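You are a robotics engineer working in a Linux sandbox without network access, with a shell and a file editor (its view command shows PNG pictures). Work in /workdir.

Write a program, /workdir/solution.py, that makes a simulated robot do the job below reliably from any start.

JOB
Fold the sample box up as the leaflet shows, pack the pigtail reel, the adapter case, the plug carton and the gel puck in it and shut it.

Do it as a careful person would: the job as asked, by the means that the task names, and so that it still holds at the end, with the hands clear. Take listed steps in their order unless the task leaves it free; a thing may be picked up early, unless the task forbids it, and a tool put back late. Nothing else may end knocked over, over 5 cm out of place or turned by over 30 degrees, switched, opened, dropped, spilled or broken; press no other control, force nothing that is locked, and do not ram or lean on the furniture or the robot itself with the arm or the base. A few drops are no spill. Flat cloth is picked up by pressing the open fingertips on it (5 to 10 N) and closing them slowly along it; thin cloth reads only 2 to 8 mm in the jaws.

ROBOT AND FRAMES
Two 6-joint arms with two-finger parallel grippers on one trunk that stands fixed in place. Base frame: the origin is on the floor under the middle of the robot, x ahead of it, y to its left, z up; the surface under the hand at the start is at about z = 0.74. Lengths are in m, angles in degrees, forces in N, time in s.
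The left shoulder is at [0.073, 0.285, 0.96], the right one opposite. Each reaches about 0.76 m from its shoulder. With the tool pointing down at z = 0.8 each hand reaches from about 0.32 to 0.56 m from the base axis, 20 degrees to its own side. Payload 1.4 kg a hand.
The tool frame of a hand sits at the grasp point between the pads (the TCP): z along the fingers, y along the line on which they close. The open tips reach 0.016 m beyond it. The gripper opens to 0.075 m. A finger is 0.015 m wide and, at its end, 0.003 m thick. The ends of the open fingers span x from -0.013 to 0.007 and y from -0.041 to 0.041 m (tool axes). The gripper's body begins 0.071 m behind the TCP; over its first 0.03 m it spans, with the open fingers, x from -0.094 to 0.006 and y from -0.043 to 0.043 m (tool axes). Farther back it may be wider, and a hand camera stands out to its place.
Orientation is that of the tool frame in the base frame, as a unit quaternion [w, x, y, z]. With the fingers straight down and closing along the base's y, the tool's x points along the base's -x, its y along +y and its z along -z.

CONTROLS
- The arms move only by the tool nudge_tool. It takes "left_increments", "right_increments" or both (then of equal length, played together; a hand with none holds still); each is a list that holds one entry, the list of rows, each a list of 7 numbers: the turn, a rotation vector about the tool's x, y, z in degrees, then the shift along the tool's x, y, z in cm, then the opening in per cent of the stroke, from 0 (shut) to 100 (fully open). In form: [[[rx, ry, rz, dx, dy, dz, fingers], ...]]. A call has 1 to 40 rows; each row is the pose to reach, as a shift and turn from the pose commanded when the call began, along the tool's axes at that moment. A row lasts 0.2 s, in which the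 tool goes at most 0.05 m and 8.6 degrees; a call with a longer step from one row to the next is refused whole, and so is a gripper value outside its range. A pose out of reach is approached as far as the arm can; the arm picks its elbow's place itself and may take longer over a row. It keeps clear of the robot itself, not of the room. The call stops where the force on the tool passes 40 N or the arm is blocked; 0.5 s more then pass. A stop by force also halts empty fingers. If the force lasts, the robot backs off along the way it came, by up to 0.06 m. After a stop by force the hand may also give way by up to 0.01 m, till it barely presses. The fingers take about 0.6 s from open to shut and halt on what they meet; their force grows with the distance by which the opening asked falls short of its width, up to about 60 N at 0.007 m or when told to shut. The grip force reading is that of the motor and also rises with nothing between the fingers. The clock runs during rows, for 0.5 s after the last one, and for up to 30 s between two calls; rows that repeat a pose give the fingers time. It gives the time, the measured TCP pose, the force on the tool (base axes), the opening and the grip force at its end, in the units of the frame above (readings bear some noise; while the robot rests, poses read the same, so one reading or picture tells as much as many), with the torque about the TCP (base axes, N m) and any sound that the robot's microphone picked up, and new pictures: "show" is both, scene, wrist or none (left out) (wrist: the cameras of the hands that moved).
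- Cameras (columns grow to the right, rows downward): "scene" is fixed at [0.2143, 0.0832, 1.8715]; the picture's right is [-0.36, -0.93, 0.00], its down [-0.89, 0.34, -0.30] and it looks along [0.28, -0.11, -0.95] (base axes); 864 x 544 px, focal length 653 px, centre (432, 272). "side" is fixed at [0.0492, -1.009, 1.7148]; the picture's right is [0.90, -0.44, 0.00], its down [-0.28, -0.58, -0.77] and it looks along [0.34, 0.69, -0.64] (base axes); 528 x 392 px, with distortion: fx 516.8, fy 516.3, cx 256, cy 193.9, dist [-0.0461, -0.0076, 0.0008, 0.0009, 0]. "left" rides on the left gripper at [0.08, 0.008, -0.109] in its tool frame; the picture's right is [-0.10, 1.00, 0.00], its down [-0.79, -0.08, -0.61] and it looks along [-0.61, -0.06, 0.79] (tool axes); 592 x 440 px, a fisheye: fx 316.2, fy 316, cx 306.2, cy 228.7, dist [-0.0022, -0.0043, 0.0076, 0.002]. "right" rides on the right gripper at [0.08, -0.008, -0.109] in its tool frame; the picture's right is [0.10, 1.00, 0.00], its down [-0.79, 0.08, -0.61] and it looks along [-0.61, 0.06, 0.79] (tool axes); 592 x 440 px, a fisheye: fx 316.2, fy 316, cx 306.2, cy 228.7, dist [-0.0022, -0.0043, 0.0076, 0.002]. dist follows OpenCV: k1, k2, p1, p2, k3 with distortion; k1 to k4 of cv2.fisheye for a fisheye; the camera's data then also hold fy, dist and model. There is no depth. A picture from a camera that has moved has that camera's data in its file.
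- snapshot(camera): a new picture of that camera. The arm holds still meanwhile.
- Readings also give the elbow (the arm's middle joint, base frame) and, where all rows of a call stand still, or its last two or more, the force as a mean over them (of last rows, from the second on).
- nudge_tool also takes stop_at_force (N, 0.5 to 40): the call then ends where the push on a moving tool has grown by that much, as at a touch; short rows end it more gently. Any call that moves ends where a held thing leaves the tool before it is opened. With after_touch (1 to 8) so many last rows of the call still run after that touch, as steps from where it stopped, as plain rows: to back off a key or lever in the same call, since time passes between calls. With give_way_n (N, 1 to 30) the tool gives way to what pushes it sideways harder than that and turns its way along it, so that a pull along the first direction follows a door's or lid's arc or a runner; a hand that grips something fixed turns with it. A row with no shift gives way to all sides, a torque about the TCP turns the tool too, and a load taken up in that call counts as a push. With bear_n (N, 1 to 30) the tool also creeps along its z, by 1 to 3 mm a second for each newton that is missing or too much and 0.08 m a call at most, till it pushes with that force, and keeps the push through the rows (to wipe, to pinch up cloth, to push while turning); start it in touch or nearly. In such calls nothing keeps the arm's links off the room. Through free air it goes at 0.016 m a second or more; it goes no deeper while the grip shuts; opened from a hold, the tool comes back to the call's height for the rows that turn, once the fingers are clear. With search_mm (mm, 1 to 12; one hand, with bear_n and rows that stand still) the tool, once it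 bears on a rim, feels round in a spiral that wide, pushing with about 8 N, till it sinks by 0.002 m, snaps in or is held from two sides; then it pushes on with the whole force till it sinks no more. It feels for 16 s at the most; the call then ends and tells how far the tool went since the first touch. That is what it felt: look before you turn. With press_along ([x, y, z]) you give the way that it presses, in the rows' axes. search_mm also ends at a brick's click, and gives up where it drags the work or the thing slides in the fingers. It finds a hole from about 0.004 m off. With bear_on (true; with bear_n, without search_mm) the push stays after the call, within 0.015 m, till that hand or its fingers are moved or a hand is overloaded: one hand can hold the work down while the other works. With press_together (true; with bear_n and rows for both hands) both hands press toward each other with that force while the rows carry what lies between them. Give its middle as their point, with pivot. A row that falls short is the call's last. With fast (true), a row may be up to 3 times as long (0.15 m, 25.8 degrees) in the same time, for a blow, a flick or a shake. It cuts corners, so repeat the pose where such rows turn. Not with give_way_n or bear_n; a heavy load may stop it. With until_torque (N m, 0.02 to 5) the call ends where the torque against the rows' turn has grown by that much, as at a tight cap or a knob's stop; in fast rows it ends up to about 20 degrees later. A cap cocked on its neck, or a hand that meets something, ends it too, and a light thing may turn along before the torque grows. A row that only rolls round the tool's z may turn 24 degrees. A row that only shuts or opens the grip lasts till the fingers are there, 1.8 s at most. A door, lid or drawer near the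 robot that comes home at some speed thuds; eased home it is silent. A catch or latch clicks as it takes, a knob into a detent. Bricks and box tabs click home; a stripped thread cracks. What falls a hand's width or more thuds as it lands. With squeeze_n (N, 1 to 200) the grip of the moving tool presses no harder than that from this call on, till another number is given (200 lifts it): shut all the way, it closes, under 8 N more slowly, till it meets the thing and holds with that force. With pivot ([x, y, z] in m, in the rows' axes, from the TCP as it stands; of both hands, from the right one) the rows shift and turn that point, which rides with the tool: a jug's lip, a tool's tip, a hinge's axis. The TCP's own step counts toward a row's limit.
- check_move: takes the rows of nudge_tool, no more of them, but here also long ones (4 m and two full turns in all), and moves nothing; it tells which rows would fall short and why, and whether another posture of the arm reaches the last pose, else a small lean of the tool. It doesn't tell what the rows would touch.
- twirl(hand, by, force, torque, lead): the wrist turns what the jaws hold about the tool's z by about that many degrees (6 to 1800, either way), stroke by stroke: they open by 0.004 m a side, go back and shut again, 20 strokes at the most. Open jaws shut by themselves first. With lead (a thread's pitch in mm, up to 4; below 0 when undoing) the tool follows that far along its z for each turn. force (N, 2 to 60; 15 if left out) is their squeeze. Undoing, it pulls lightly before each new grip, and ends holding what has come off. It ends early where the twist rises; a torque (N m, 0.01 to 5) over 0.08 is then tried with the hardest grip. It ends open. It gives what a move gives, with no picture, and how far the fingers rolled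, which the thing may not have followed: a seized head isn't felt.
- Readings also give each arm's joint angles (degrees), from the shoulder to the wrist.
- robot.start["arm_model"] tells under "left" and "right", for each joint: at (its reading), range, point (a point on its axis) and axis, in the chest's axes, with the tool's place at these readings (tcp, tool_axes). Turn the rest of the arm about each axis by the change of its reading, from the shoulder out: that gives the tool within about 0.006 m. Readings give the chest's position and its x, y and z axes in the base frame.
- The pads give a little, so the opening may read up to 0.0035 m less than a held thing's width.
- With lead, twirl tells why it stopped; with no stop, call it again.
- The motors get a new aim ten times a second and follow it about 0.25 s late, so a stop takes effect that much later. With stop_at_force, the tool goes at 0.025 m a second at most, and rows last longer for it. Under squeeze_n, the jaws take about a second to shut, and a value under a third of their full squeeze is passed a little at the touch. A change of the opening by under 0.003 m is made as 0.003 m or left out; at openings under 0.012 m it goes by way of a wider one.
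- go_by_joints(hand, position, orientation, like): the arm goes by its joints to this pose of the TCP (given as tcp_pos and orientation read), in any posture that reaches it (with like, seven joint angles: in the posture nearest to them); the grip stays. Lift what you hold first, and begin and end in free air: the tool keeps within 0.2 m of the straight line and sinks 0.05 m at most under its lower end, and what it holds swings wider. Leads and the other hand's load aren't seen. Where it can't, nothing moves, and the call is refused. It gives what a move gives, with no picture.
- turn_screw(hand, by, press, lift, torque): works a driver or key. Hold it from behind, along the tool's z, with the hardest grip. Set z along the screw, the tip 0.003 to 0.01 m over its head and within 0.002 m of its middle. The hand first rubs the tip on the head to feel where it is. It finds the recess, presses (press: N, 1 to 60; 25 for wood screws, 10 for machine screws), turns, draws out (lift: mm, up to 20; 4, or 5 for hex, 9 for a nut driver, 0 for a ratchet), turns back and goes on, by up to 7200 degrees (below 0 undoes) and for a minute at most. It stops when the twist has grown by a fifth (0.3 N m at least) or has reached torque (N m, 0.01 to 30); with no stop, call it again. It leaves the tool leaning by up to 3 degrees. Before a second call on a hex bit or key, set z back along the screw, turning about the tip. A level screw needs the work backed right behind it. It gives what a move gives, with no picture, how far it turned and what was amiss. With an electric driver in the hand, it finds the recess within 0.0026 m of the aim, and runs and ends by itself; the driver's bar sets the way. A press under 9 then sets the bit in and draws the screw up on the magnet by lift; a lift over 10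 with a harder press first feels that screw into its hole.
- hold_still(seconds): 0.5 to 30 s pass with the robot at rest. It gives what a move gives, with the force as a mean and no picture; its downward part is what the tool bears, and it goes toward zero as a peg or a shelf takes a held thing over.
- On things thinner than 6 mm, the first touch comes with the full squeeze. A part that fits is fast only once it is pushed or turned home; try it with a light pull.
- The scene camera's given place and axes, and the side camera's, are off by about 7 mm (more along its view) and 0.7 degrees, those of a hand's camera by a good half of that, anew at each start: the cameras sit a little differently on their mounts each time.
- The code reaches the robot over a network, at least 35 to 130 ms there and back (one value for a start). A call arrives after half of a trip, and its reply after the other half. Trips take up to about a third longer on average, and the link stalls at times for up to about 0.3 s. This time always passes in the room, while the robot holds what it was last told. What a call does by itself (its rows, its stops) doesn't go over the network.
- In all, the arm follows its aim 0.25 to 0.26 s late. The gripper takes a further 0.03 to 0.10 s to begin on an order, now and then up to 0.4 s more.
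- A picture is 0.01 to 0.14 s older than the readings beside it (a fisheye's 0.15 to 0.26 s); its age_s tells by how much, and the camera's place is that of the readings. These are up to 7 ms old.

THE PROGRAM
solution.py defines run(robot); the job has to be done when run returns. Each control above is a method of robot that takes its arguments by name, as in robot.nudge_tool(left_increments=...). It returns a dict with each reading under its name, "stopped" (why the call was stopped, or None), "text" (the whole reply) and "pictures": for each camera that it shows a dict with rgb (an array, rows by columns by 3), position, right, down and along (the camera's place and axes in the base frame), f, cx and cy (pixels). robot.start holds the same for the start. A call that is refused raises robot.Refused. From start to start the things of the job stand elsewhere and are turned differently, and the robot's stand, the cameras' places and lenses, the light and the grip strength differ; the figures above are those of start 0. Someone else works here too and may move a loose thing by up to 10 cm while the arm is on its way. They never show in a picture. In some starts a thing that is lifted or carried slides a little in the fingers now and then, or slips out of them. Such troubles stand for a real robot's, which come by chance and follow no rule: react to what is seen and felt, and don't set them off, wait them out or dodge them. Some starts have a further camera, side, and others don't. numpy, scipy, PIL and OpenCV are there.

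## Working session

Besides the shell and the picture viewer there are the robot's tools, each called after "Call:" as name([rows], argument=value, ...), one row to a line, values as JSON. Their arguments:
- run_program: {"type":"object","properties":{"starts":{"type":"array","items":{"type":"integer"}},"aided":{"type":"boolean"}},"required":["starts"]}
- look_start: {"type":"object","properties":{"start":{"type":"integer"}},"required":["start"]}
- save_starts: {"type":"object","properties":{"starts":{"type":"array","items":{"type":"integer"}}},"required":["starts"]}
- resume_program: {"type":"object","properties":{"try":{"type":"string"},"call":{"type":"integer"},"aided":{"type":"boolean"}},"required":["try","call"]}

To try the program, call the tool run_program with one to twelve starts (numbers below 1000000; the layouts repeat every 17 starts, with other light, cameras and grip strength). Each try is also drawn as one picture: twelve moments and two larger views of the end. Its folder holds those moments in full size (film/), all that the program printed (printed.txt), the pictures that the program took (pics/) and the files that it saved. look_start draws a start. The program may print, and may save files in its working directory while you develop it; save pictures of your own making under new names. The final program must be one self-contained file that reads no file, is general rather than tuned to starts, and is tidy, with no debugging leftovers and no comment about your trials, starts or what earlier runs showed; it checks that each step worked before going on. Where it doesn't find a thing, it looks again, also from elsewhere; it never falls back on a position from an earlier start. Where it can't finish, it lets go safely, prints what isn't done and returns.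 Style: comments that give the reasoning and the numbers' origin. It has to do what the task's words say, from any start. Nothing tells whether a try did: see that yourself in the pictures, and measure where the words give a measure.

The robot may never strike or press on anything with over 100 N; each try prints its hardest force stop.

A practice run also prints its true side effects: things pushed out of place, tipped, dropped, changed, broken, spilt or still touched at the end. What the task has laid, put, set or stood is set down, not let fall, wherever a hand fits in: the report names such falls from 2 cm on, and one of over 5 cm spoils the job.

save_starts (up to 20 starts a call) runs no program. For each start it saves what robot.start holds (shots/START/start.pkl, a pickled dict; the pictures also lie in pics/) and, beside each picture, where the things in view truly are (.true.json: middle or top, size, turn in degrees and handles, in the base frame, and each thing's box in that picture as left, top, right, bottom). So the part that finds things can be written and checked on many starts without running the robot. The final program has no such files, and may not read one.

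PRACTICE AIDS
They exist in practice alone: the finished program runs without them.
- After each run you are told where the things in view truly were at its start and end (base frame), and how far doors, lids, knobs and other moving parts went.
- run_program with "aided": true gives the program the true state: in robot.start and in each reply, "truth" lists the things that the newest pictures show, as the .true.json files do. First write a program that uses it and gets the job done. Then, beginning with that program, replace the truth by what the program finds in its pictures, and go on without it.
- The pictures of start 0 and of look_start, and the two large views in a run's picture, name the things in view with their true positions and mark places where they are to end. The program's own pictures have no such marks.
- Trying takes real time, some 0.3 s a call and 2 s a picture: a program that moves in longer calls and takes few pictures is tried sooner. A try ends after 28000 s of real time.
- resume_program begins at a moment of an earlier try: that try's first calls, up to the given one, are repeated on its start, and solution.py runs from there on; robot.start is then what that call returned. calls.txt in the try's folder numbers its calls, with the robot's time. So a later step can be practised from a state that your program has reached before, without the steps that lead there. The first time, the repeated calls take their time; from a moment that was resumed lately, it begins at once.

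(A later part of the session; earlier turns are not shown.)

Call:
run_program(starts=[102,103,104,105,106,107])

```text
start 102: the program ran to its end; ended at 1135 s after 711 calls; force stops 0; side effects: none; picture: runs/085_start102/film.png
truly, at the start (base frame, m): sample box middle [0.453, -0.206, 0.741], turned 54.0 degrees; pigtail reel middle [0.546, 0.096, 0.75], turned 29.0 degrees; sample box inside top [0.451, -0.205, 0.743], turned 54.0 degrees; adapter case middle [0.531, -0.444, 0.75], turned -168.0 degrees; plug carton middle [0.378, 0.171, 0.749], turned 158.0 degrees; gel puck middle [0.674, -0.26, 0.749], turned -117.0 degrees; sample box left back ear middle [0.306, -0.239, 0.741], turned to 0.0 degrees (shut 90.0, open 0.0); sample box lid flap middle [0.225, -0.039, 0.741], turned to 0.0 degrees (shut 90.0, open 0.0); sample box right lid wing middle [0.356, -0.006, 0.741], turned to 0.0 degrees (shut 90.0, open 0.0); sample box lid middle [0.297, -0.092, 0.741], turned to -0.0 degrees (shut 90.0, open 0.0); sample box left side middle [0.385, -0.298, 0.741], turned to 0.0 degrees (shut 90.0, open 0.0); sample box left lid wing middle [0.233, -0.174, 0.741], turned to 0.0 degrees (shut 90.0, open 0.0); sample box back wall middle [0.373, -0.147, 0.741], turned to -0.0 degrees (shut 90.0, open 0.0); sample box right back ear middle [0.441, -0.056, 0.741], turned to 0.0 degrees (shut 90.0, open 0.0); sample box left front ear middle [0.467, -0.358, 0.741], turned to -0.0 degrees (shut 90.0, open 0.0); sample box front wall middle [0.533, -0.265, 0.741], turned to -0.0 degrees (shut 90.0, open 0.0)
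truly, at the end (base frame, m): sample box middle [0.431, 0.044, 0.741], turned -177.0 degrees; pigtail reel middle [0.387, 0.076, 0.753], turned -46.0 degrees; sample box inside top [0.431, 0.043, 0.743], turned -177.0 degrees; adapter case middle [0.463, 0.067, 0.753], turned -176.0 degrees; plug carton middle [0.4, 0.012, 0.752], turned 3.0 degrees; gel puck middle [0.471, 0.014, 0.752], turned -48.0 degrees; sample box right front ear middle [0.364, 0.114, 0.764], turned to 89.6 degrees (shut 90.0, open 0.0); sample box wall top middle [0.427, 0.118, 0.787], turned to 80.8 degrees (shut 90.0, open 0.0); sample box front wall middle [0.427, 0.121, 0.764], turned to 89.4 degrees (shut 90.0, open 0.0); sample box inner wall middle [0.427, 0.114, 0.765], turned to 98.2 degrees (shut 90.0, open 0.0); sample box lid flap middle [0.427, 0.11, 0.762], turned to 84.9 degrees (shut 90.0, open 0.0); sample box left front ear middle [0.49, 0.121, 0.764], turned to 89.6 degrees (shut 90.0, open 0.0); sample box right side middle [0.339, 0.04, 0.764], turned to 89.6 degrees (shut 90.0, open 0.0); sample box right lid wing middle [0.343, 0.035, 0.766], turned to 87.6 degrees (shut 90.0, open 0.0); sample box right back ear middle [0.368, -0.032, 0.764], turned to 90.2 degrees (shut 90.0, open 0.0); sample box lid middle [0.431, 0.038, 0.783], turned to 94.8 degrees (shut 90.0, open 0.0)
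truly, parts that move: sample box left back ear turns from 90 (shut) to 0 (open) degrees: 0 at the start, -28.3 to 141.1 on the way, 89.5 at the end; sample box lid flap turns from 90 (shut) to 0 (open) degrees: 0 at the start, -1.1 to 120.4 on the way, 84.9 at the end; sample box right lid wing turns from 90 (shut) to 0 (open) degrees: 0 at the start, 0 to 149.7 on the way, 87.6 at the end; sample box lid turns from 90 (shut) to 0 (open) degrees: -0 at the start, -1 to 94.8 on the way, 94.8 at the end; sample box left side turns from 90 (shut) to 0 (open) degrees: 0 at the start, 0 to 145.7 on the way, 89.6 at the end; sample box left lid wing turns from 90 (shut) to 0 (open) degrees: 0 at the start, -0.2 to 149.6 on the way, 87.6 at the end; sample box back wall turns from 90 (shut) to 0 (open) degrees: -0 at the start, -5.5 to 90.6 on the way, 87.2 at the end; sample box right back ear turns from 90 (shut) to 0 (open) degrees: 0 at the start, -17.5 to 141.6 on the way, 90.2 at the end
The box is folded, packed and shut.

start 103: the program ran to its end; ended at 1025 s after 633 calls; force stops 0; side effects: none; picture: runs/085_start103/film.png
truly, at the start (base frame, m): sample box middle [0.436, -0.007, 0.741], turned -73.0 degrees; pigtail reel middle [0.51, 0.22, 0.75], turned 156.0 degrees; sample box inside top [0.438, -0.007, 0.743], turned -73.0 degrees; adapter case middle [0.564, -0.189, 0.75], turned -126.0 degrees; plug carton middle [0.364, 0.269, 0.749], turned -146.0 degrees; gel puck middle [0.501, -0.315, 0.749], turned -162.0 degrees; sample box left side middle [0.404, 0.102, 0.741], turned to 0.0 degrees (shut 90.0, open 0.0); sample box left front ear middle [0.306, 0.073, 0.741], turned to -0.0 degrees (shut 90.0, open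 0.0); sample box left back ear middle [0.498, 0.13, 0.741], turned to 0.0 degrees (shut 90.0, open 0.0); sample box front wall middle [0.341, -0.036, 0.741], turned to -0.0 degrees (shut 90.0, open 0.0); sample box wall top middle [0.317, -0.043, 0.741], turned to -0.0 degrees (shut 90.0, open 0.0); sample box back wall middle [0.531, 0.021, 0.741], turned to -0.0 degrees (shut 90.0, open 0.0); sample box inner wall middle [0.292, -0.051, 0.741], turned to 0.0 degrees (shut 90.0, open 0.0); sample box left lid wing middle [0.594, 0.149, 0.741], turned to 0.0 degrees (shut 90.0, open 0.0); sample box lid middle [0.621, 0.048, 0.741], turned to 0.0 degrees (shut 90.0, open 0.0); sample box right side middle [0.469, -0.117, 0.741], turned to 0.0 degrees (shut 90.0, open 0.0)
truly, at the end (base frame, m): sample box middle [0.42, 0.05, 0.741], turned -178.0 degrees; pigtail reel middle [0.376, 0.078, 0.753], turned 122.0 degrees; sample box inside top [0.42, 0.049, 0.743], turned -178.0 degrees; adapter case middle [0.449, 0.073, 0.753], turned -177.0 degrees; plug carton middle [0.389, 0.016, 0.752], turned 2.0 degrees; sample box right front ear middle [0.353, 0.121, 0.764], turned to 89.6 degrees (shut 90.0, open 0.0); sample box wall top middle [0.416, 0.124, 0.787], turned to 81.3 degrees (shut 90.0, open 0.0); sample box front wall middle [0.416, 0.127, 0.764], turned to 89.4 degrees (shut 90.0, open 0.0); sample box inner wall middle [0.417, 0.12, 0.765], turned to 97.7 degrees (shut 90.0, open 0.0); sample box lid flap middle [0.417, 0.116, 0.762], turned to 85.5 degrees (shut 90.0, open 0.0); sample box left front ear middle [0.48, 0.126, 0.764], turned to 89.6 degrees (shut 90.0, open 0.0); sample box right side middle [0.328, 0.047, 0.764], turned to 89.6 degrees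 (shut 90.0, open 0.0); sample box right lid wing middle [0.332, 0.042, 0.766], turned to 87.6 degrees (shut 90.0, open 0.0); sample box lid middle [0.42, 0.044, 0.783], turned to 94.3 degrees (shut 90.0, open 0.0); sample box right back ear middle [0.356, -0.025, 0.764], turned to 90.6 degrees (shut 90.0, open 0.0); sample box back wall middle [0.423, -0.027, 0.764], turned to 88.1 degrees (shut 90.0, open 0.0)
truly, parts that move: sample box left side turns from 90 (shut) to 0 (open) degrees: 0 at the start, 0 to 145.4 on the way, 89.6 at the end; sample box left front ear turns from 90 (shut) to 0 (open) degrees: -0 at the start, -25.8 to 141.5 on the way, 89.6 at the end; sample box left back ear turns from 90 (shut) to 0 (open) degrees: 0 at the start, -27.7 to 140.6 on the way, 89.7 at the end; sample box front wall turns from 90 (shut) to 0 (open) degrees: -0 at the start, -0.1 to 91.8 on the way, 89.4 at the end; sample box wall top turns from 90 (shut) to 0 (open) degrees: -0 at the start, -0.4 to 98.4 on the way, 81.3 at the end; sample box back wall turns from 90 (shut) to 0 (open) degrees: -0 at the start, -5.4 to 90.6 on the way, 88.1 at the end; sample box inner wall turns from 90 (shut) to 0 (open) degrees: 0 at the start, 0 to 108.7 on the way, 97.7 at the end; sample box left lid wing turns from 90 (shut) to 0 (open) degrees: 0 at the start, -0.6 to 150.3 on the way, 87.6 at the end
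The box is folded, packed and shut.

start 104: the program ran to its end; ended at 1053 s after 667 calls; force stops 0; side effects: none; picture: runs/085_start104/film.png
truly, at the start (base frame, m): sample box middle [0.425, -0.085, 0.741], turned -99.0 degrees; pigtail reel middle [0.402, 0.245, 0.75], turned -93.0 degrees; sample box inside top [0.427, -0.086, 0.743], turned -99.0 degrees; adapter case middle [0.569, -0.292, 0.75], turned 21.0 degrees; plug carton middle [0.317, 0.146, 0.749], turned -150.0 degrees; gel puck middle [0.415, -0.313, 0.749], turned 147.0 degrees; sample box right front ear middle [0.306, -0.181, 0.741], turned to -0.0 degrees (shut 90.0, open 0.0); sample box right side middle [0.407, -0.198, 0.741], turned to 0.0 degrees (shut 90.0, open 0.0); sample box left front ear middle [0.344, 0.044, 0.741], turned to -0.0 degrees (shut 90.0, open 0.0); sample box front wall middle [0.327, -0.069, 0.741], turned to -0.0 degrees (shut 90.0, open 0.0); sample box inner wall middle [0.277, -0.061, 0.741], turned to 0.0 degrees (shut 90.0, open 0.0); sample box wall top middle [0.302, -0.065, 0.741], turned to -0.0 degrees (shut 90.0, open 0.0); sample box right back ear middle [0.504, -0.214, 0.741], turned to 0.0 degrees (shut 90.0, open 0.0); sample box left side middle [0.444, 0.027, 0.741], turned to 0.0 degrees (shut 90.0, open 0.0); sample box back wall middle [0.523, -0.102, 0.741], turned to -0.0 degrees (shut 90.0, open 0.0); sample box right lid wing middle [0.602, -0.22, 0.741], turned to 0.0 degrees (shut 90.0, open 0.0)
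truly, at the end (base frame, m): sample box middle [0.425, 0.023, 0.741], turned 180.0 degrees; pigtail reel middle [0.383, 0.054, 0.753], turned -81.0 degrees; sample box inside top [0.425, 0.021, 0.743], turned 180.0 degrees; adapter case middle [0.456, 0.051, 0.753], turned 1.0 degrees; plug carton middle [0.394, -0.01, 0.752], turned 0.0 degrees; sample box wall top middle [0.425, 0.096, 0.787], turned to 82.2 degrees (shut 90.0, open 0.0); sample box front wall middle [0.425, 0.1, 0.764], turned to 89.4 degrees (shut 90.0, open 0.0); sample box inner wall middle [0.425, 0.093, 0.765], turned to 96.8 degrees (shut 90.0, open 0.0); sample box lid flap middle [0.425, 0.088, 0.763], turned to 84.9 degrees (shut 90.0, open 0.0); sample box left front ear middle [0.488, 0.096, 0.764], turned to 89.6 degrees (shut 90.0, open 0.0); sample box right side middle [0.333, 0.023, 0.764], turned to 89.5 degrees (shut 90.0, open 0.0); sample box right lid wing middle [0.337, 0.018, 0.767], turned to 87.6 degrees (shut 90.0, open 0.0); sample box right back ear middle [0.358, -0.05, 0.764], turned to 89.6 degrees (shut 90.0, open 0.0); sample box lid middle [0.425, 0.016, 0.784], turned to 94.7 degrees (shut 90.0, open 0.0); sample box back wall middle [0.424, -0.055, 0.764], turned to 87.3 degrees (shut 90.0, open 0.0); leaflet middle [0.704, 0.247, 0.873], turned -99.0 degrees
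truly, parts that move: sample box right front ear turns from 90 (shut) to 0 (open) degrees: -0 at the start, -14.3 to 141.3 on the way, 89.6 at the end; sample box right side turns from 90 (shut) to 0 (open) degrees: 0 at the start, 0 to 141.3 on the way, 89.5 at the end; sample box left front ear turns from 90 (shut) to 0 (open) degrees: -0 at the start, -18 to 141.2 on the way, 89.6 at the end; sample box front wall turns from 90 (shut) to 0 (open) degrees: -0 at the start, -0 to 91.8 on the way, 89.4 at the end; sample box inner wall turns from 90 (shut) to 0 (open) degrees: 0 at the start, -0.1 to 106.7 on the way, 96.8 at the end; sample box wall top turns from 90 (shut) to 0 (open) degrees: -0 at the start, -0 to 98.7 on the way, 82.2 at the end; sample box right back ear turns from 90 (shut) to 0 (open) degrees: 0 at the start, -16 to 141.4 on the way, 89.6 at the end; sample box left side turns from 90 (shut) to 0 (open) degrees: 0 at the start, 0 to 142.6 on the way, 89.5 at the end
The box is folded, packed and shut.

start 105: the program ran to its end; ended at 998 s after 650 calls; force stops 0; side effects: none; picture: runs/085_start105/film.png
truly, at the start (base frame, m): sample box middle [0.437, -0.002, 0.741], turned -111.0 degrees; pigtail reel middle [0.441, 0.243, 0.75], turned 174.0 degrees; sample box inside top [0.439, -0.002, 0.743], turned -111.0 degrees; adapter case middle [0.431, -0.383, 0.75], turned -8.0 degrees; plug carton middle [0.508, 0.404, 0.749], turned -147.0 degrees; gel puck middle [0.651, -0.26, 0.749], turned 160.0 degrees; sample box right front ear middle [0.301, -0.071, 0.741], turned to -0.0 degrees (shut 90.0, open 0.0); sample box right side middle [0.396, -0.108, 0.741], turned to 0.0 degrees (shut 90.0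, open 0.0); sample box front wall middle [0.344, 0.034, 0.741], turned to -0.0 degrees (shut 90.0, open 0.0); sample box wall top middle [0.32, 0.043, 0.741], turned to -0.0 degrees (shut 90.0, open 0.0); sample box inner wall middle [0.297, 0.052, 0.741], turned to 0.0 degrees (shut 90.0, open 0.0); sample box right back ear middle [0.488, -0.143, 0.741], turned to 0.0 degrees (shut 90.0, open 0.0); sample box back wall middle [0.53, -0.037, 0.741], turned to -0.0 degrees (shut 90.0, open 0.0); sample box left front ear middle [0.383, 0.141, 0.741], turned to -0.0 degrees (shut 90.0, open 0.0); sample box left side middle [0.478, 0.105, 0.741], turned to 0.0 degrees (shut 90.0, open 0.0); sample box right lid wing middle [0.583, -0.169, 0.741], turned to 0.0 degrees (shut 90.0, open 0.0)
truly, at the end (base frame, m): sample box middle [0.431, 0.042, 0.741], turned -179.0 degrees; pigtail reel middle [0.391, 0.072, 0.753], turned 122.0 degrees; sample box inside top [0.431, 0.04, 0.743], turned -179.0 degrees; adapter case middle [0.461, 0.063, 0.753], turned 3.0 degrees; plug carton middle [0.398, 0.009, 0.752], turned 1.0 degrees; gel puck middle [0.471, 0.009, 0.752], turned 98.0 degrees; sample box right front ear middle [0.367, 0.114, 0.764], turned to 89.6 degrees (shut 90.0, open 0.0); sample box wall top middle [0.43, 0.115, 0.787], turned to 80.7 degrees (shut 90.0, open 0.0); sample box front wall middle [0.43, 0.119, 0.764], turned to 89.4 degrees (shut 90.0, open 0.0); sample box inner wall middle [0.43, 0.111, 0.765], turned to 98.2 degrees (shut 90.0, open 0.0); sample box lid flap middle [0.43, 0.108, 0.762], turned to 86.5 degrees (shut 90.0, open 0.0); sample box left front ear middle [0.493, 0.116, 0.764], turned to 89.6 degrees (shut 90.0, open 0.0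); sample box right side middle [0.339, 0.04, 0.764], turned to 89.5 degrees (shut 90.0, open 0.0); sample box right lid wing middle [0.343, 0.037, 0.766], turned to 87.6 degrees (shut 90.0, open 0.0); sample box lid middle [0.431, 0.036, 0.783], turned to 93.6 degrees (shut 90.0, open 0.0); sample box back wall middle [0.432, -0.035, 0.764], turned to 89.1 degrees (shut 90.0, open 0.0)
truly, parts that move: sample box right front ear turns from 90 (shut) to 0 (open) degrees: -0 at the start, -21.6 to 140.6 on the way, 89.6 at the end; sample box right side turns from 90 (shut) to 0 (open) degrees: 0 at the start, 0 to 143.9 on the way, 89.5 at the end; sample box front wall turns from 90 (shut) to 0 (open) degrees: -0 at the start, -0 to 91.6 on the way, 89.4 at the end; sample box wall top turns from 90 (shut) to 0 (open) degrees: -0 at the start, -0.1 to 94.4 on the way, 80.7 at the end; sample box inner wall turns from 90 (shut) to 0 (open) degrees: 0 at the start, 0 to 108.7 on the way, 98.2 at the end; sample box right back ear turns from 90 (shut) to 0 (open) degrees: 0 at the start, -23.8 to 141.5 on the way, 89.5 at the end; sample box back wall turns from 90 (shut) to 0 (open) degrees: -0 at the start, -5.1 to 90.6 on the way, 89.1 at the end; sample box left front ear turns from 90 (shut) to 0 (open) degrees: -0 at the start, -24 to 140.7 on the way, 89.6 at the end
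The box is folded, packed and shut.

start 106: the program ran to its end; ended at 1188 s after 800 calls; force stops 0; side effects: none; picture: runs/085_start106/film.png
truly, at the start (base frame, m): sample box middle [0.464, -0.121, 0.741], turned 71.0 degrees; pigtail reel middle [0.425, 0.242, 0.75], turned -17.0 degrees; sample box inside top [0.462, -0.12, 0.743], turned 71.0 degrees; adapter case middle [0.39, -0.46, 0.75], turned 81.0 degrees; plug carton middle [0.351, 0.105, 0.749], turned -21.0 degrees; gel puck middle [0.233, -0.296, 0.749], turned -26.0 degrees; sample box right lid wing middle [0.311, 0.041, 0.741], turned to 0.0 degrees (shut 90.0, open 0.0); sample box lid middle [0.281, -0.059, 0.741], turned to 0.0 degrees (shut 90.0, open 0.0); sample box lid flap middle [0.196, -0.03, 0.741], turned to 0.0 degrees (shut 90.0, open 0.0); sample box back wall middle [0.37, -0.089, 0.741], turned to -0.0 degrees (shut 90.0, open 0.0); sample box right back ear middle [0.407, 0.019, 0.741], turned to 0.0 degrees (shut 90.0, open 0.0); sample box left lid wing middle [0.244, -0.156, 0.741], turned to 0.0 degrees (shut 90.0, open 0.0); sample box left back ear middle [0.334, -0.197, 0.741], turned to 0.0 degrees (shut 90.0, open 0.0); sample box left side middle [0.427, -0.229, 0.741], turned to 0.0 degrees (shut 90.0, open 0.0); sample box right side middle [0.5, -0.012, 0.741], turned to 0.0 degrees (shut 90.0, open 0.0); sample box left front ear middle [0.523, -0.261, 0.741], turned to -0.0 degrees (shut 90.0, open 0.0)
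truly, at the end (base frame, m): sample box middle [0.414, 0.041, 0.741], turned -176.0 degrees; pigtail reel middle [0.371, 0.07, 0.753], turned -96.0 degrees; sample box inside top [0.414, 0.039, 0.743], turned -176.0 degrees; plug carton middle [0.384, 0.006, 0.752], turned -176.0 degrees; gel puck middle [0.453, 0.014, 0.752], turned 91.0 degrees; sample box wall top middle [0.409, 0.114, 0.787], turned to 81.7 degrees (shut 90.0, open 0.0); sample box right front ear middle [0.346, 0.11, 0.764], turned to 89.6 degrees (shut 90.0, open 0.0); sample box front wall middle [0.409, 0.117, 0.764], turned to 89.4 degrees (shut 90.0, open 0.0); sample box inner wall middle [0.41, 0.11, 0.765], turned to 97.3 degrees (shut 90.0, open 0.0); sample box lid flap middle [0.41, 0.106, 0.762], turned to 84.3 degrees (shut 90.0, open 0.0); sample box left front ear middle [0.472, 0.118, 0.764], turned to 89.6 degrees (shut 90.0, open 0.0); sample box right back ear middle [0.353, -0.037, 0.764], turned to 89.5 degrees (shut 90.0, open 0.0); sample box right side middle [0.323, 0.035, 0.764], turned to 89.7 degrees (shut 90.0, open 0.0); sample box back wall middle [0.419, -0.037, 0.764], turned to 87.4 degrees (shut 90.0, open 0.0); sample box right lid wing middle [0.327, 0.03, 0.766], turned to 87.6 degrees (shut 90.0, open 0.0); sample box lid middle [0.415, 0.034, 0.783], turned to 95.3 degrees (shut 90.0, open 0.0)
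truly, parts that move: sample box right lid wing turns from 90 (shut) to 0 (open) degrees: 0 at the start, 0 to 149.5 on the way, 87.6 at the end; sample box lid turns from 90 (shut) to 0 (open) degrees: 0 at the start, -1.2 to 95.3 on the way, 95.3 at the end; sample box lid flap turns from 90 (shut) to 0 (open) degrees: 0 at the start, 0 to 101.6 on the way, 84.3 at the end; sample box back wall turns from 90 (shut) to 0 (open) degrees: -0 at the start, -4.6 to 90.6 on the way, 87.4 at the end; sample box right back ear turns from 90 (shut) to 0 (open) degrees: 0 at the start, -15.3 to 141.4 on the way, 89.5 at the end; sample box left lid wing turns from 90 (shut) to 0 (open) degrees: 0 at the start, 0 to 149.8 on the way, 87.6 at the end; sample box left back ear turns from 90 (shut) to 0 (open) degrees: 0 at the start, -25.5 to 142 on the way, 89.6 at the end; sample box left side turns from 90 (shut) to 0 (open) degrees: 0 at the start, 0 to 144.5 on the way, 89.7 at the end
While folding the ears in: an arm fell short of its pose.
While folding the ears in: an arm fell short of its pose.
The box is folded, packed and shut.

start 107: the program ran to its end; ended at 1037 s after 644 calls; force stops 0; side effects: none; picture: runs/085_start107/film.png
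truly, at the start (base frame, m): sample box middle [0.412, 0.194, 0.741], turned -144.0 degrees; pigtail reel middle [0.535, 0.427, 0.75], turned 171.0 degrees; sample box inside top [0.413, 0.193, 0.743], turned -144.0 degrees; adapter case middle [0.53, -0.156, 0.75], turned 7.0 degrees; plug carton middle [0.399, 0.443, 0.749], turned 179.0 degrees; gel puck middle [0.505, -0.258, 0.749], turned -139.0 degrees; sample box front wall middle [0.353, 0.275, 0.741], turned to -0.0 degrees (shut 90.0, open 0.0); sample box wall top middle [0.338, 0.295, 0.741], turned to -0.0 degrees (shut 90.0, open 0.0); sample box inner wall middle [0.323, 0.316, 0.741], turned to 0.0 degrees (shut 90.0, open 0.0); sample box right front ear middle [0.259, 0.209, 0.741], turned to -0.0 degrees (shut 90.0, open 0.0); sample box right side middle [0.319, 0.127, 0.741], turned to 0.0 degrees (shut 90.0, open 0.0); sample box left front ear middle [0.444, 0.344, 0.741], turned to -0.0 degrees (shut 90.0, open 0.0); sample box left side middle [0.504, 0.262, 0.741], turned to 0.0 degrees (shut 90.0, open 0.0); sample box back wall middle [0.47, 0.114, 0.741], turned to -0.0 degrees (shut 90.0, open 0.0); sample box right back ear middle [0.378, 0.047, 0.741], turned to 0.0 degrees (shut 90.0, open 0.0); sample box left back ear middle [0.562, 0.182, 0.741], turned to 0.0 degrees (shut 90.0, open 0.0)
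truly, at the end (base frame, m): sample box middle [0.431, 0.03, 0.741], turned -178.0 degrees; pigtail reel middle [0.389, 0.052, 0.753], turned 78.0 degrees; sample box inside top [0.431, 0.028, 0.743], turned -178.0 degrees; plug carton middle [0.399, -0.008, 0.752], turned 2.0 degrees; gel puck middle [0.472, -0.003, 0.752], turned 81.0 degrees; sample box wall top middle [0.428, 0.103, 0.787], turned to 81.2 degrees (shut 90.0, open 0.0); sample box right front ear middle [0.365, 0.101, 0.764], turned to 89.6 degrees (shut 90.0, open 0.0); sample box front wall middle [0.428, 0.107, 0.764], turned to 89.4 degrees (shut 90.0, open 0.0); sample box inner wall middle [0.428, 0.1, 0.765], turned to 97.8 degrees (shut 90.0, open 0.0); sample box lid flap middle [0.429, 0.095, 0.762], turned to 85.9 degrees (shut 90.0, open 0.0); sample box left front ear middle [0.491, 0.106, 0.764], turned to 89.6 degrees (shut 90.0, open 0.0); sample box right side middle [0.34, 0.026, 0.764], turned to 89.5 degrees (shut 90.0, open 0.0); sample box right lid wing middle [0.344, 0.022, 0.766], turned to 87.6 degrees (shut 90.0, open 0.0); sample box lid middle [0.432, 0.024, 0.784], turned to 94.0 degrees (shut 90.0, open 0.0); sample box right back ear middle [0.368, -0.046, 0.764], turned to 91.0 degrees (shut 90.0, open 0.0); sample box back wall middle [0.434, -0.047, 0.764], turned to 88.4 degrees (shut 90.0, open 0.0)
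truly, parts that move: sample box front wall turns from 90 (shut) to 0 (open) degrees: -0 at the start, -0 to 92.3 on the way, 89.4 at the end; sample box wall top turns from 90 (shut) to 0 (open) degrees: -0 at the start, -0.2 to 98.7 on the way, 81.2 at the end; sample box inner wall turns from 90 (shut) to 0 (open) degrees: 0 at the start, 0 to 108.8 on the way, 97.8 at the end; sample box right front ear turns from 90 (shut) to 0 (open) degrees: -0 at the start, -14.3 to 140.5 on the way, 89.6 at the end; sample box right side turns from 90 (shut) to 0 (open) degrees: 0 at the start, -0.1 to 141.3 on the way, 89.5 at the end; sample box left front ear turns from 90 (shut) to 0 (open) degrees: -0 at the start, -20 to 141.2 on the way, 89.6 at the end; sample box left side turns from 90 (shut) to 0 (open) degrees: 0 at the start, 0 to 143.3 on the way, 89.5 at the end; sample box back wall turns from 90 (shut) to 0 (open) degrees: -0 at the start, -5.2 to 90.6 on the way, 88.4 at the end
The box is folded, packed and shut.
```

```bash
cd /workdir && cmp solution.py final_copy.py && echo same && wc -l solution.py && ls runs | tail -12 && ls runs/085_start102
```

```text
same
2183 solution.py
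081_start15
081_start16
081_start29
082_start15
083_start15
084_start15
085_start102
085_start103
085_start104
085_start105
085_start106
085_start107
calls.txt
film
film.png
pics
printed.txt
solution.py
```

View /workdir/runs/085_start106/film.png

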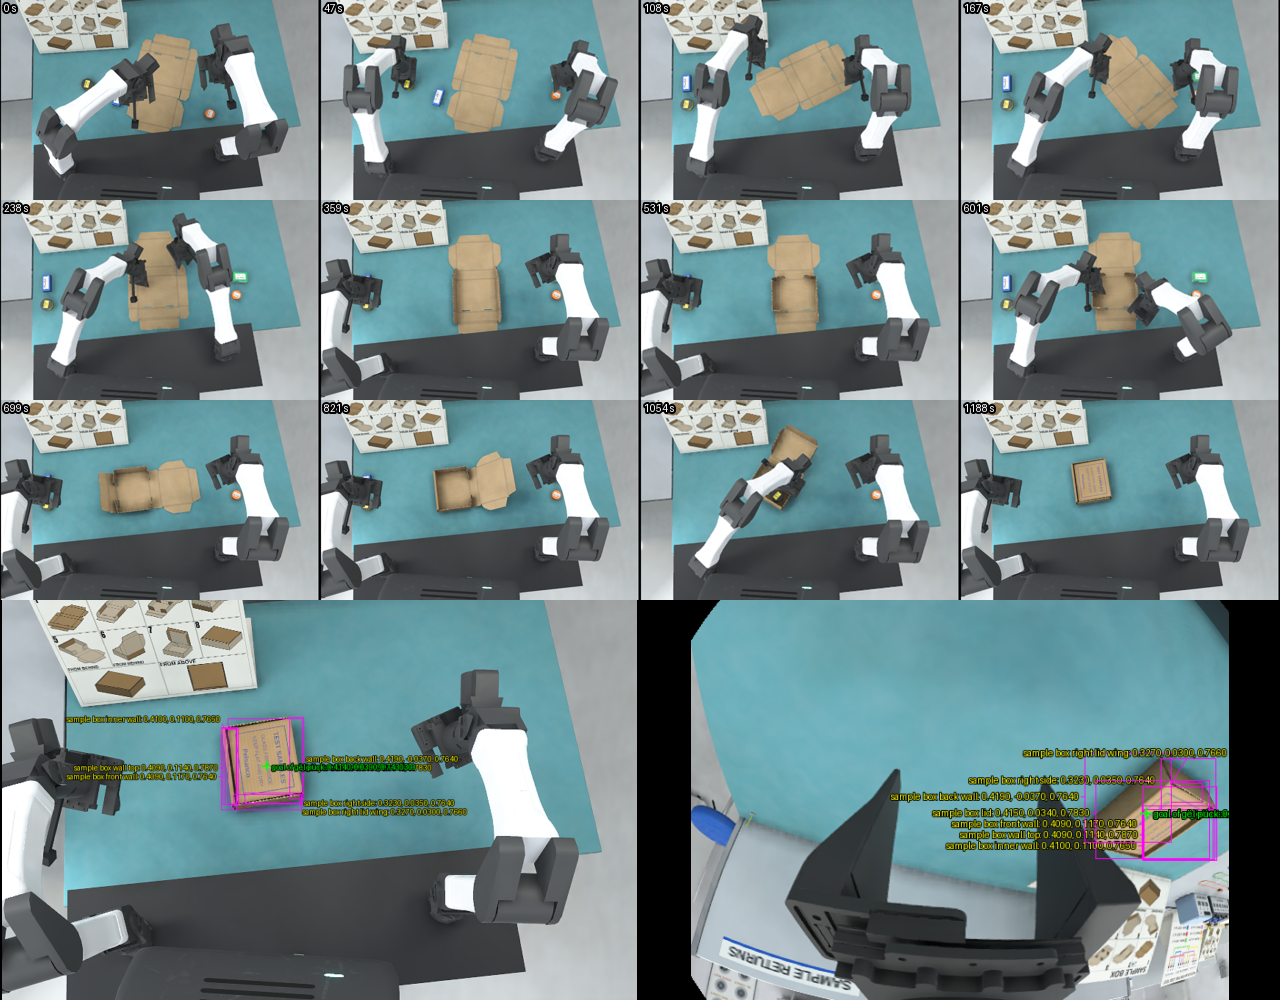

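```bash
cd /workdir && for s in 102 103 104 105 106 107; do echo == $s; cat runs/085_start$s/printed.txt | tail -20; tail -1 runs/085_start$s/calls.txt | cut -c1-200; ls runs/085_start$s/film; done
```

```text
== 102
The box is folded, packed and shut.
711 1134.5 s snapshot
00_0s.png
01_46s.png
02_105s.png
03_168s.png
04_246s.png
05_349s.png
06_481s.png
07_577s.png
08_677s.png
09_849s.png
10_1043s.png
11_1135s.png
== 103
The box is folded, packed and shut.
633 1025.1 s snapshot
00_0s.png
01_46s.png
02_96s.png
03_146s.png
04_223s.png
05_336s.png
06_476s.png
07_572s.png
08_669s.png
09_783s.png
10_933s.png
11_1025s.png
== 104
The box is folded, packed and shut.
667 1052.8 s snapshot
00_0s.png
01_45s.png
02_100s.png
03_149s.png
04_232s.png
05_348s.png
06_464s.png
07_572s.png
08_665s.png
09_781s.png
10_928s.png
11_1053s.png
== 105
The box is folded, packed and shut.
650 998.1 s snapshot
00_0s.png
01_40s.png
02_88s.png
03_134s.png
04_203s.png
05_320s.png
06_427s.png
07_525s.png
08_611s.png
09_755s.png
10_906s.png
11_998s.png
== 106
While folding the ears in: an arm fell short of its pose.
While folding the ears in: an arm fell short of its pose.
The box is folded, packed and shut.
800 1188.0 s snapshot
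00_0s.png
01_47s.png
02_108s.png
03_167s.png
04_238s.png
05_359s.png
06_531s.png
07_601s.png
08_699s.png
09_821s.png
10_1054s.png
11_1188s.png
== 107
The box is folded, packed and shut.
644 1037.2 s snapshot
00_0s.png
01_49s.png
02_101s.png
03_138s.png
04_211s.png
05_313s.png
06_481s.png
07_584s.png
08_673s.png
09_792s.png
10_934s.png
11_1037s.png
```

Call:
run_program(starts=[108,109,110,111,112,113,114,115,116,117,118])

```text
start 108: the program ran to its end; ended at 1111 s after 671 calls; force stops 0; side effects: none; picture: runs/086_start108/film.png
truly, at the start (base frame, m): sample box middle [0.4, 0.058, 0.741], turned -121.0 degrees; pigtail reel middle [0.659, 0.159, 0.75], turned -14.0 degrees; sample box inside top [0.401, 0.057, 0.743], turned -121.0 degrees; adapter case middle [0.545, -0.333, 0.75], turned -127.0 degrees; plug carton middle [0.336, 0.41, 0.749], turned 129.0 degrees; gel puck middle [0.447, -0.267, 0.749], turned 93.0 degrees; sample box left front ear middle [0.372, 0.208, 0.741], turned to -0.0 degrees (shut 90.0, open 0.0); sample box front wall middle [0.315, 0.109, 0.741], turned to -0.0 degrees (shut 90.0, open 0.0); sample box wall top middle [0.293, 0.122, 0.741], turned to -0.0 degrees (shut 90.0, open 0.0); sample box inner wall middle [0.271, 0.136, 0.741], turned to -0.0 degrees (shut 90.0, open 0.0); sample box left side middle [0.459, 0.155, 0.741], turned to 0.0 degrees (shut 90.0, open 0.0); sample box right front ear middle [0.253, 0.013, 0.741], turned to -0.0 degrees (shut 90.0, open 0.0); sample box left back ear middle [0.543, 0.104, 0.741], turned to 0.0 degrees (shut 90.0, open 0.0); sample box back wall middle [0.485, 0.006, 0.741], turned to -0.0 degrees (shut 90.0, open 0.0); sample box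 right side middle [0.34, -0.04, 0.741], turned to 0.0 degrees (shut 90.0, open 0.0); sample box right back ear middle [0.425, -0.091, 0.741], turned to 0.0 degrees (shut 90.0, open 0.0)
truly, at the end (base frame, m): sample box middle [0.431, 0.046, 0.741], turned -175.0 degrees; pigtail reel middle [0.385, 0.069, 0.753], turned -90.0 degrees; sample box inside top [0.431, 0.045, 0.743], turned -175.0 degrees; adapter case middle [0.463, 0.072, 0.753], turned -171.0 degrees; plug carton middle [0.401, 0.012, 0.752], turned -175.0 degrees; gel puck middle [0.47, 0.016, 0.752], turned -130.0 degrees; sample box wall top middle [0.425, 0.12, 0.787], turned to 79.6 degrees (shut 90.0, open 0.0); sample box right front ear middle [0.362, 0.114, 0.764], turned to 89.6 degrees (shut 90.0, open 0.0); sample box front wall middle [0.425, 0.123, 0.764], turned to 89.5 degrees (shut 90.0, open 0.0); sample box inner wall middle [0.426, 0.116, 0.766], turned to 99.3 degrees (shut 90.0, open 0.0); sample box lid flap middle [0.426, 0.111, 0.762], turned to 84.6 degrees (shut 90.0, open 0.0); sample box left front ear middle [0.488, 0.125, 0.764], turned to 89.6 degrees (shut 90.0, open 0.0); sample box right side middle [0.34, 0.039, 0.764], turned to 89.6 degrees (shut 90.0, open 0.0); sample box right lid wing middle [0.344, 0.034, 0.766], turned to 87.6 degrees (shut 90.0, open 0.0); sample box lid middle [0.432, 0.039, 0.783], turned to 95.1 degrees (shut 90.0, open 0.0); sample box right back ear middle [0.371, -0.032, 0.764], turned to 89.8 degrees (shut 90.0, open 0.0)
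truly, parts that move: sample box left front ear turns from 90 (shut) to 0 (open) degrees: -0 at the start, -21.7 to 140.9 on the way, 89.6 at the end; sample box front wall turns from 90 (shut) to 0 (open) degrees: -0 at the start, -0 to 92.5 on the way, 89.5 at the end; sample box wall top turns from 90 (shut) to 0 (open) degrees: -0 at the start, -0 to 98.2 on the way, 79.6 at the end; sample box inner wall turns from 90 (shut) to 0 (open) degrees: -0 at the start, -0 to 109 on the way, 99.3 at the end; sample box left side turns from 90 (shut) to 0 (open) degrees: 0 at the start, 0 to 143.9 on the way, 89.7 at the end; sample box right front ear turns from 90 (shut) to 0 (open) degrees: -0 at the start, -12.5 to 141.1 on the way, 89.6 at the end; sample box left back ear turns from 90 (shut) to 0 (open) degrees: 0 at the start, -24 to 141.1 on the way, 89.7 at the end; sample box back wall turns from 90 (shut) to 0 (open) degrees: -0 at the start, -4.8 to 90.6 on the way, 87.4 at the end
While creasing the front wall's top: the box isn't as it was last seen.
While packing: stopped in row 15 (left hand): the held thing left the tool; the commanded pose is now the measured one.
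The box is folded, packed and shut.

start 109: the program ran to its end; ended at 1126 s after 697 calls; force stops 0; side effects: none; picture: runs/086_start109/film.png
truly, at the start (base frame, m): sample box middle [0.366, -0.05, 0.741], turned -63.0 degrees; pigtail reel middle [0.508, 0.291, 0.75], turned -121.0 degrees; sample box inside top [0.368, -0.049, 0.743], turned -63.0 degrees; adapter case middle [0.547, -0.228, 0.75], turned 85.0 degrees; plug carton middle [0.42, 0.207, 0.749], turned 70.0 degrees; gel puck middle [0.293, -0.284, 0.749], turned 16.0 degrees; sample box left side middle [0.314, 0.052, 0.741], turned to 0.0 degrees (shut 90.0, open 0.0); sample box left back ear middle [0.402, 0.096, 0.741], turned to 0.0 degrees (shut 90.0, open 0.0); sample box right front ear middle [0.327, -0.198, 0.741], turned to 0.0 degrees (shut 90.0, open 0.0); sample box wall top middle [0.255, -0.107, 0.741], turned to 0.0 degrees (shut 90.0, open 0.0); sample box front wall middle [0.278, -0.095, 0.741], turned to 0.0 degrees (shut 90.0, open 0.0); sample box inner wall middle [0.232, -0.118, 0.741], turned to 0.0 degrees (shut 90.0, open 0.0); sample box left front ear middle [0.224, 0.005, 0.741], turned to 0.0 degrees (shut 90.0, open 0.0); sample box right side middle [0.418, -0.152, 0.741], turned to -0.0 degrees (shut 90.0, open 0.0); sample box left lid wing middle [0.494, 0.132, 0.741], turned to 0.0 degrees (shut 90.0, open 0.0); sample box back wall middle [0.455, -0.005, 0.741], turned to 0.0 degrees (shut 90.0, open 0.0)
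truly, at the end (base frame, m): sample box middle [0.422, 0.032, 0.741], turned -179.0 degrees; pigtail reel middle [0.379, 0.055, 0.753], turned -59.0 degrees; sample box inside top [0.422, 0.03, 0.743], turned -179.0 degrees; adapter case middle [0.451, 0.056, 0.753], turned 2.0 degrees; plug carton middle [0.392, -0.005, 0.752], turned -178.0 degrees; gel puck middle [0.464, 0.0, 0.752], turned -147.0 degrees; sample box wall top middle [0.42, 0.105, 0.787], turned to 80.7 degrees (shut 90.0, open 0.0); sample box right front ear middle [0.357, 0.104, 0.764], turned to 89.6 degrees (shut 90.0, open 0.0); sample box front wall middle [0.42, 0.109, 0.764], turned to 89.4 degrees (shut 90.0, open 0.0); sample box inner wall middle [0.42, 0.102, 0.765], turned to 98.3 degrees (shut 90.0, open 0.0); sample box lid flap middle [0.42, 0.097, 0.763], turned to 85.5 degrees (shut 90.0, open 0.0); sample box left front ear middle [0.483, 0.107, 0.764], turned to 89.6 degrees (shut 90.0, open 0.0); sample box right side middle [0.33, 0.029, 0.764], turned to 89.5 degrees (shut 90.0, open 0.0); sample box right lid wing middle [0.335, 0.025, 0.767], turned to 87.6 degrees (shut 90.0, open 0.0); sample box right back ear middle [0.358, -0.043, 0.764], turned to 90.1 degrees (shut 90.0, open 0.0); sample box lid middle [0.422, 0.025, 0.784], turned to 94.2 degrees (shut 90.0, open 0.0)
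truly, parts that move: sample box left side turns from 90 (shut) to 0 (open) degrees: 0 at the start, 0 to 143.1 on the way, 89.5 at the end; sample box left back ear turns from 90 (shut) to 0 (open) degrees: 0 at the start, -20.9 to 141.8 on the way, 89.5 at the end; sample box right front ear turns from 90 (shut) to 0 (open) degrees: 0 at the start, -17.3 to 140.7 on the way, 89.6 at the end; sample box wall top turns from 90 (shut) to 0 (open) degrees: 0 at the start, 0 to 98.4 on the way, 80.7 at the end; sample box front wall turns from 90 (shut) to 0 (open) degrees: 0 at the start, 0 to 91.9 on the way, 89.4 at the end; sample box inner wall turns from 90 (shut) to 0 (open) degrees: 0 at the start, 0 to 109.4 on the way, 98.3 at the end; sample box left front ear turns from 90 (shut) to 0 (open) degrees: 0 at the start, -19.6 to 140.9 on the way, 89.6 at the end; sample box right side turns from 90 (shut) to 0 (open) degrees: -0 at the start, -0 to 142.3 on the way, 89.5 at the end
The box is folded, packed and shut.

start 110: the program ran to its end; ended at 970 s after 606 calls; force stops 0; side effects: none; picture: runs/086_start110/film.png
truly, at the start (base frame, m): sample box middle [0.405, -0.031, 0.741], turned -89.0 degrees; pigtail reel middle [0.48, 0.312, 0.75], turned 4.0 degrees; sample box inside top [0.406, -0.031, 0.743], turned -89.0 degrees; adapter case middle [0.579, -0.227, 0.75], turned -121.0 degrees; plug carton middle [0.269, 0.209, 0.749], turned -17.0 degrees; gel puck middle [0.45, -0.275, 0.749], turned 174.0 degrees; sample box left side middle [0.403, 0.083, 0.741], turned to 0.0 degrees (shut 90.0, open 0.0); sample box left front ear middle [0.302, 0.082, 0.741], turned to -0.0 degrees (shut 90.0, open 0.0);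 sample box left back ear middle [0.502, 0.084, 0.741], turned to 0.0 degrees (shut 90.0, open 0.0); sample box front wall middle [0.305, -0.032, 0.741], turned to -0.0 degrees (shut 90.0, open 0.0); sample box wall top middle [0.279, -0.032, 0.741], turned to -0.0 degrees (shut 90.0, open 0.0); sample box inner wall middle [0.254, -0.032, 0.741], turned to 0.0 degrees (shut 90.0, open 0.0); sample box back wall middle [0.504, -0.03, 0.741], turned to -0.0 degrees (shut 90.0, open 0.0); sample box left lid wing middle [0.6, 0.076, 0.741], turned to 0.0 degrees (shut 90.0, open 0.0); sample box lid middle [0.598, -0.029, 0.741], turned to 0.0 degrees (shut 90.0, open 0.0); sample box right side middle [0.406, -0.145, 0.741], turned to 0.0 degrees (shut 90.0, open 0.0)
truly, at the end (base frame, m): sample box middle [0.436, 0.05, 0.741], turned -176.0 degrees; pigtail reel middle [0.393, 0.076, 0.753], turned -80.0 degrees; sample box inside top [0.436, 0.049, 0.743], turned -176.0 degrees; adapter case middle [0.464, 0.075, 0.753], turned -174.0 degrees; plug carton middle [0.402, 0.015, 0.752], turned -176.0 degrees; gel puck middle [0.479, 0.022, 0.752], turned 35.0 degrees; sample box right front ear middle [0.368, 0.119, 0.764], turned to 89.6 degrees (shut 90.0, open 0.0); sample box wall top middle [0.431, 0.124, 0.787], turned to 83.3 degrees (shut 90.0, open 0.0); sample box front wall middle [0.431, 0.127, 0.764], turned to 89.4 degrees (shut 90.0, open 0.0); sample box inner wall middle [0.431, 0.12, 0.765], turned to 95.8 degrees (shut 90.0, open 0.0); sample box lid flap middle [0.431, 0.116, 0.764], turned to 87.5 degrees (shut 90.0, open 0.0); sample box left front ear middle [0.494, 0.128, 0.764], turned to 89.6 degrees (shut 90.0, open 0.0); sample box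 right side middle [0.344, 0.044, 0.764], turned to 89.3 degrees (shut 90.0, open 0.0); sample box right lid wing middle [0.349, 0.041, 0.767], turned to 87.6 degrees (shut 90.0, open 0.0); sample box lid middle [0.436, 0.045, 0.785], turned to 92.5 degrees (shut 90.0, open 0.0); sample box back wall middle [0.441, -0.026, 0.764], turned to 89.1 degrees (shut 90.0, open 0.0)
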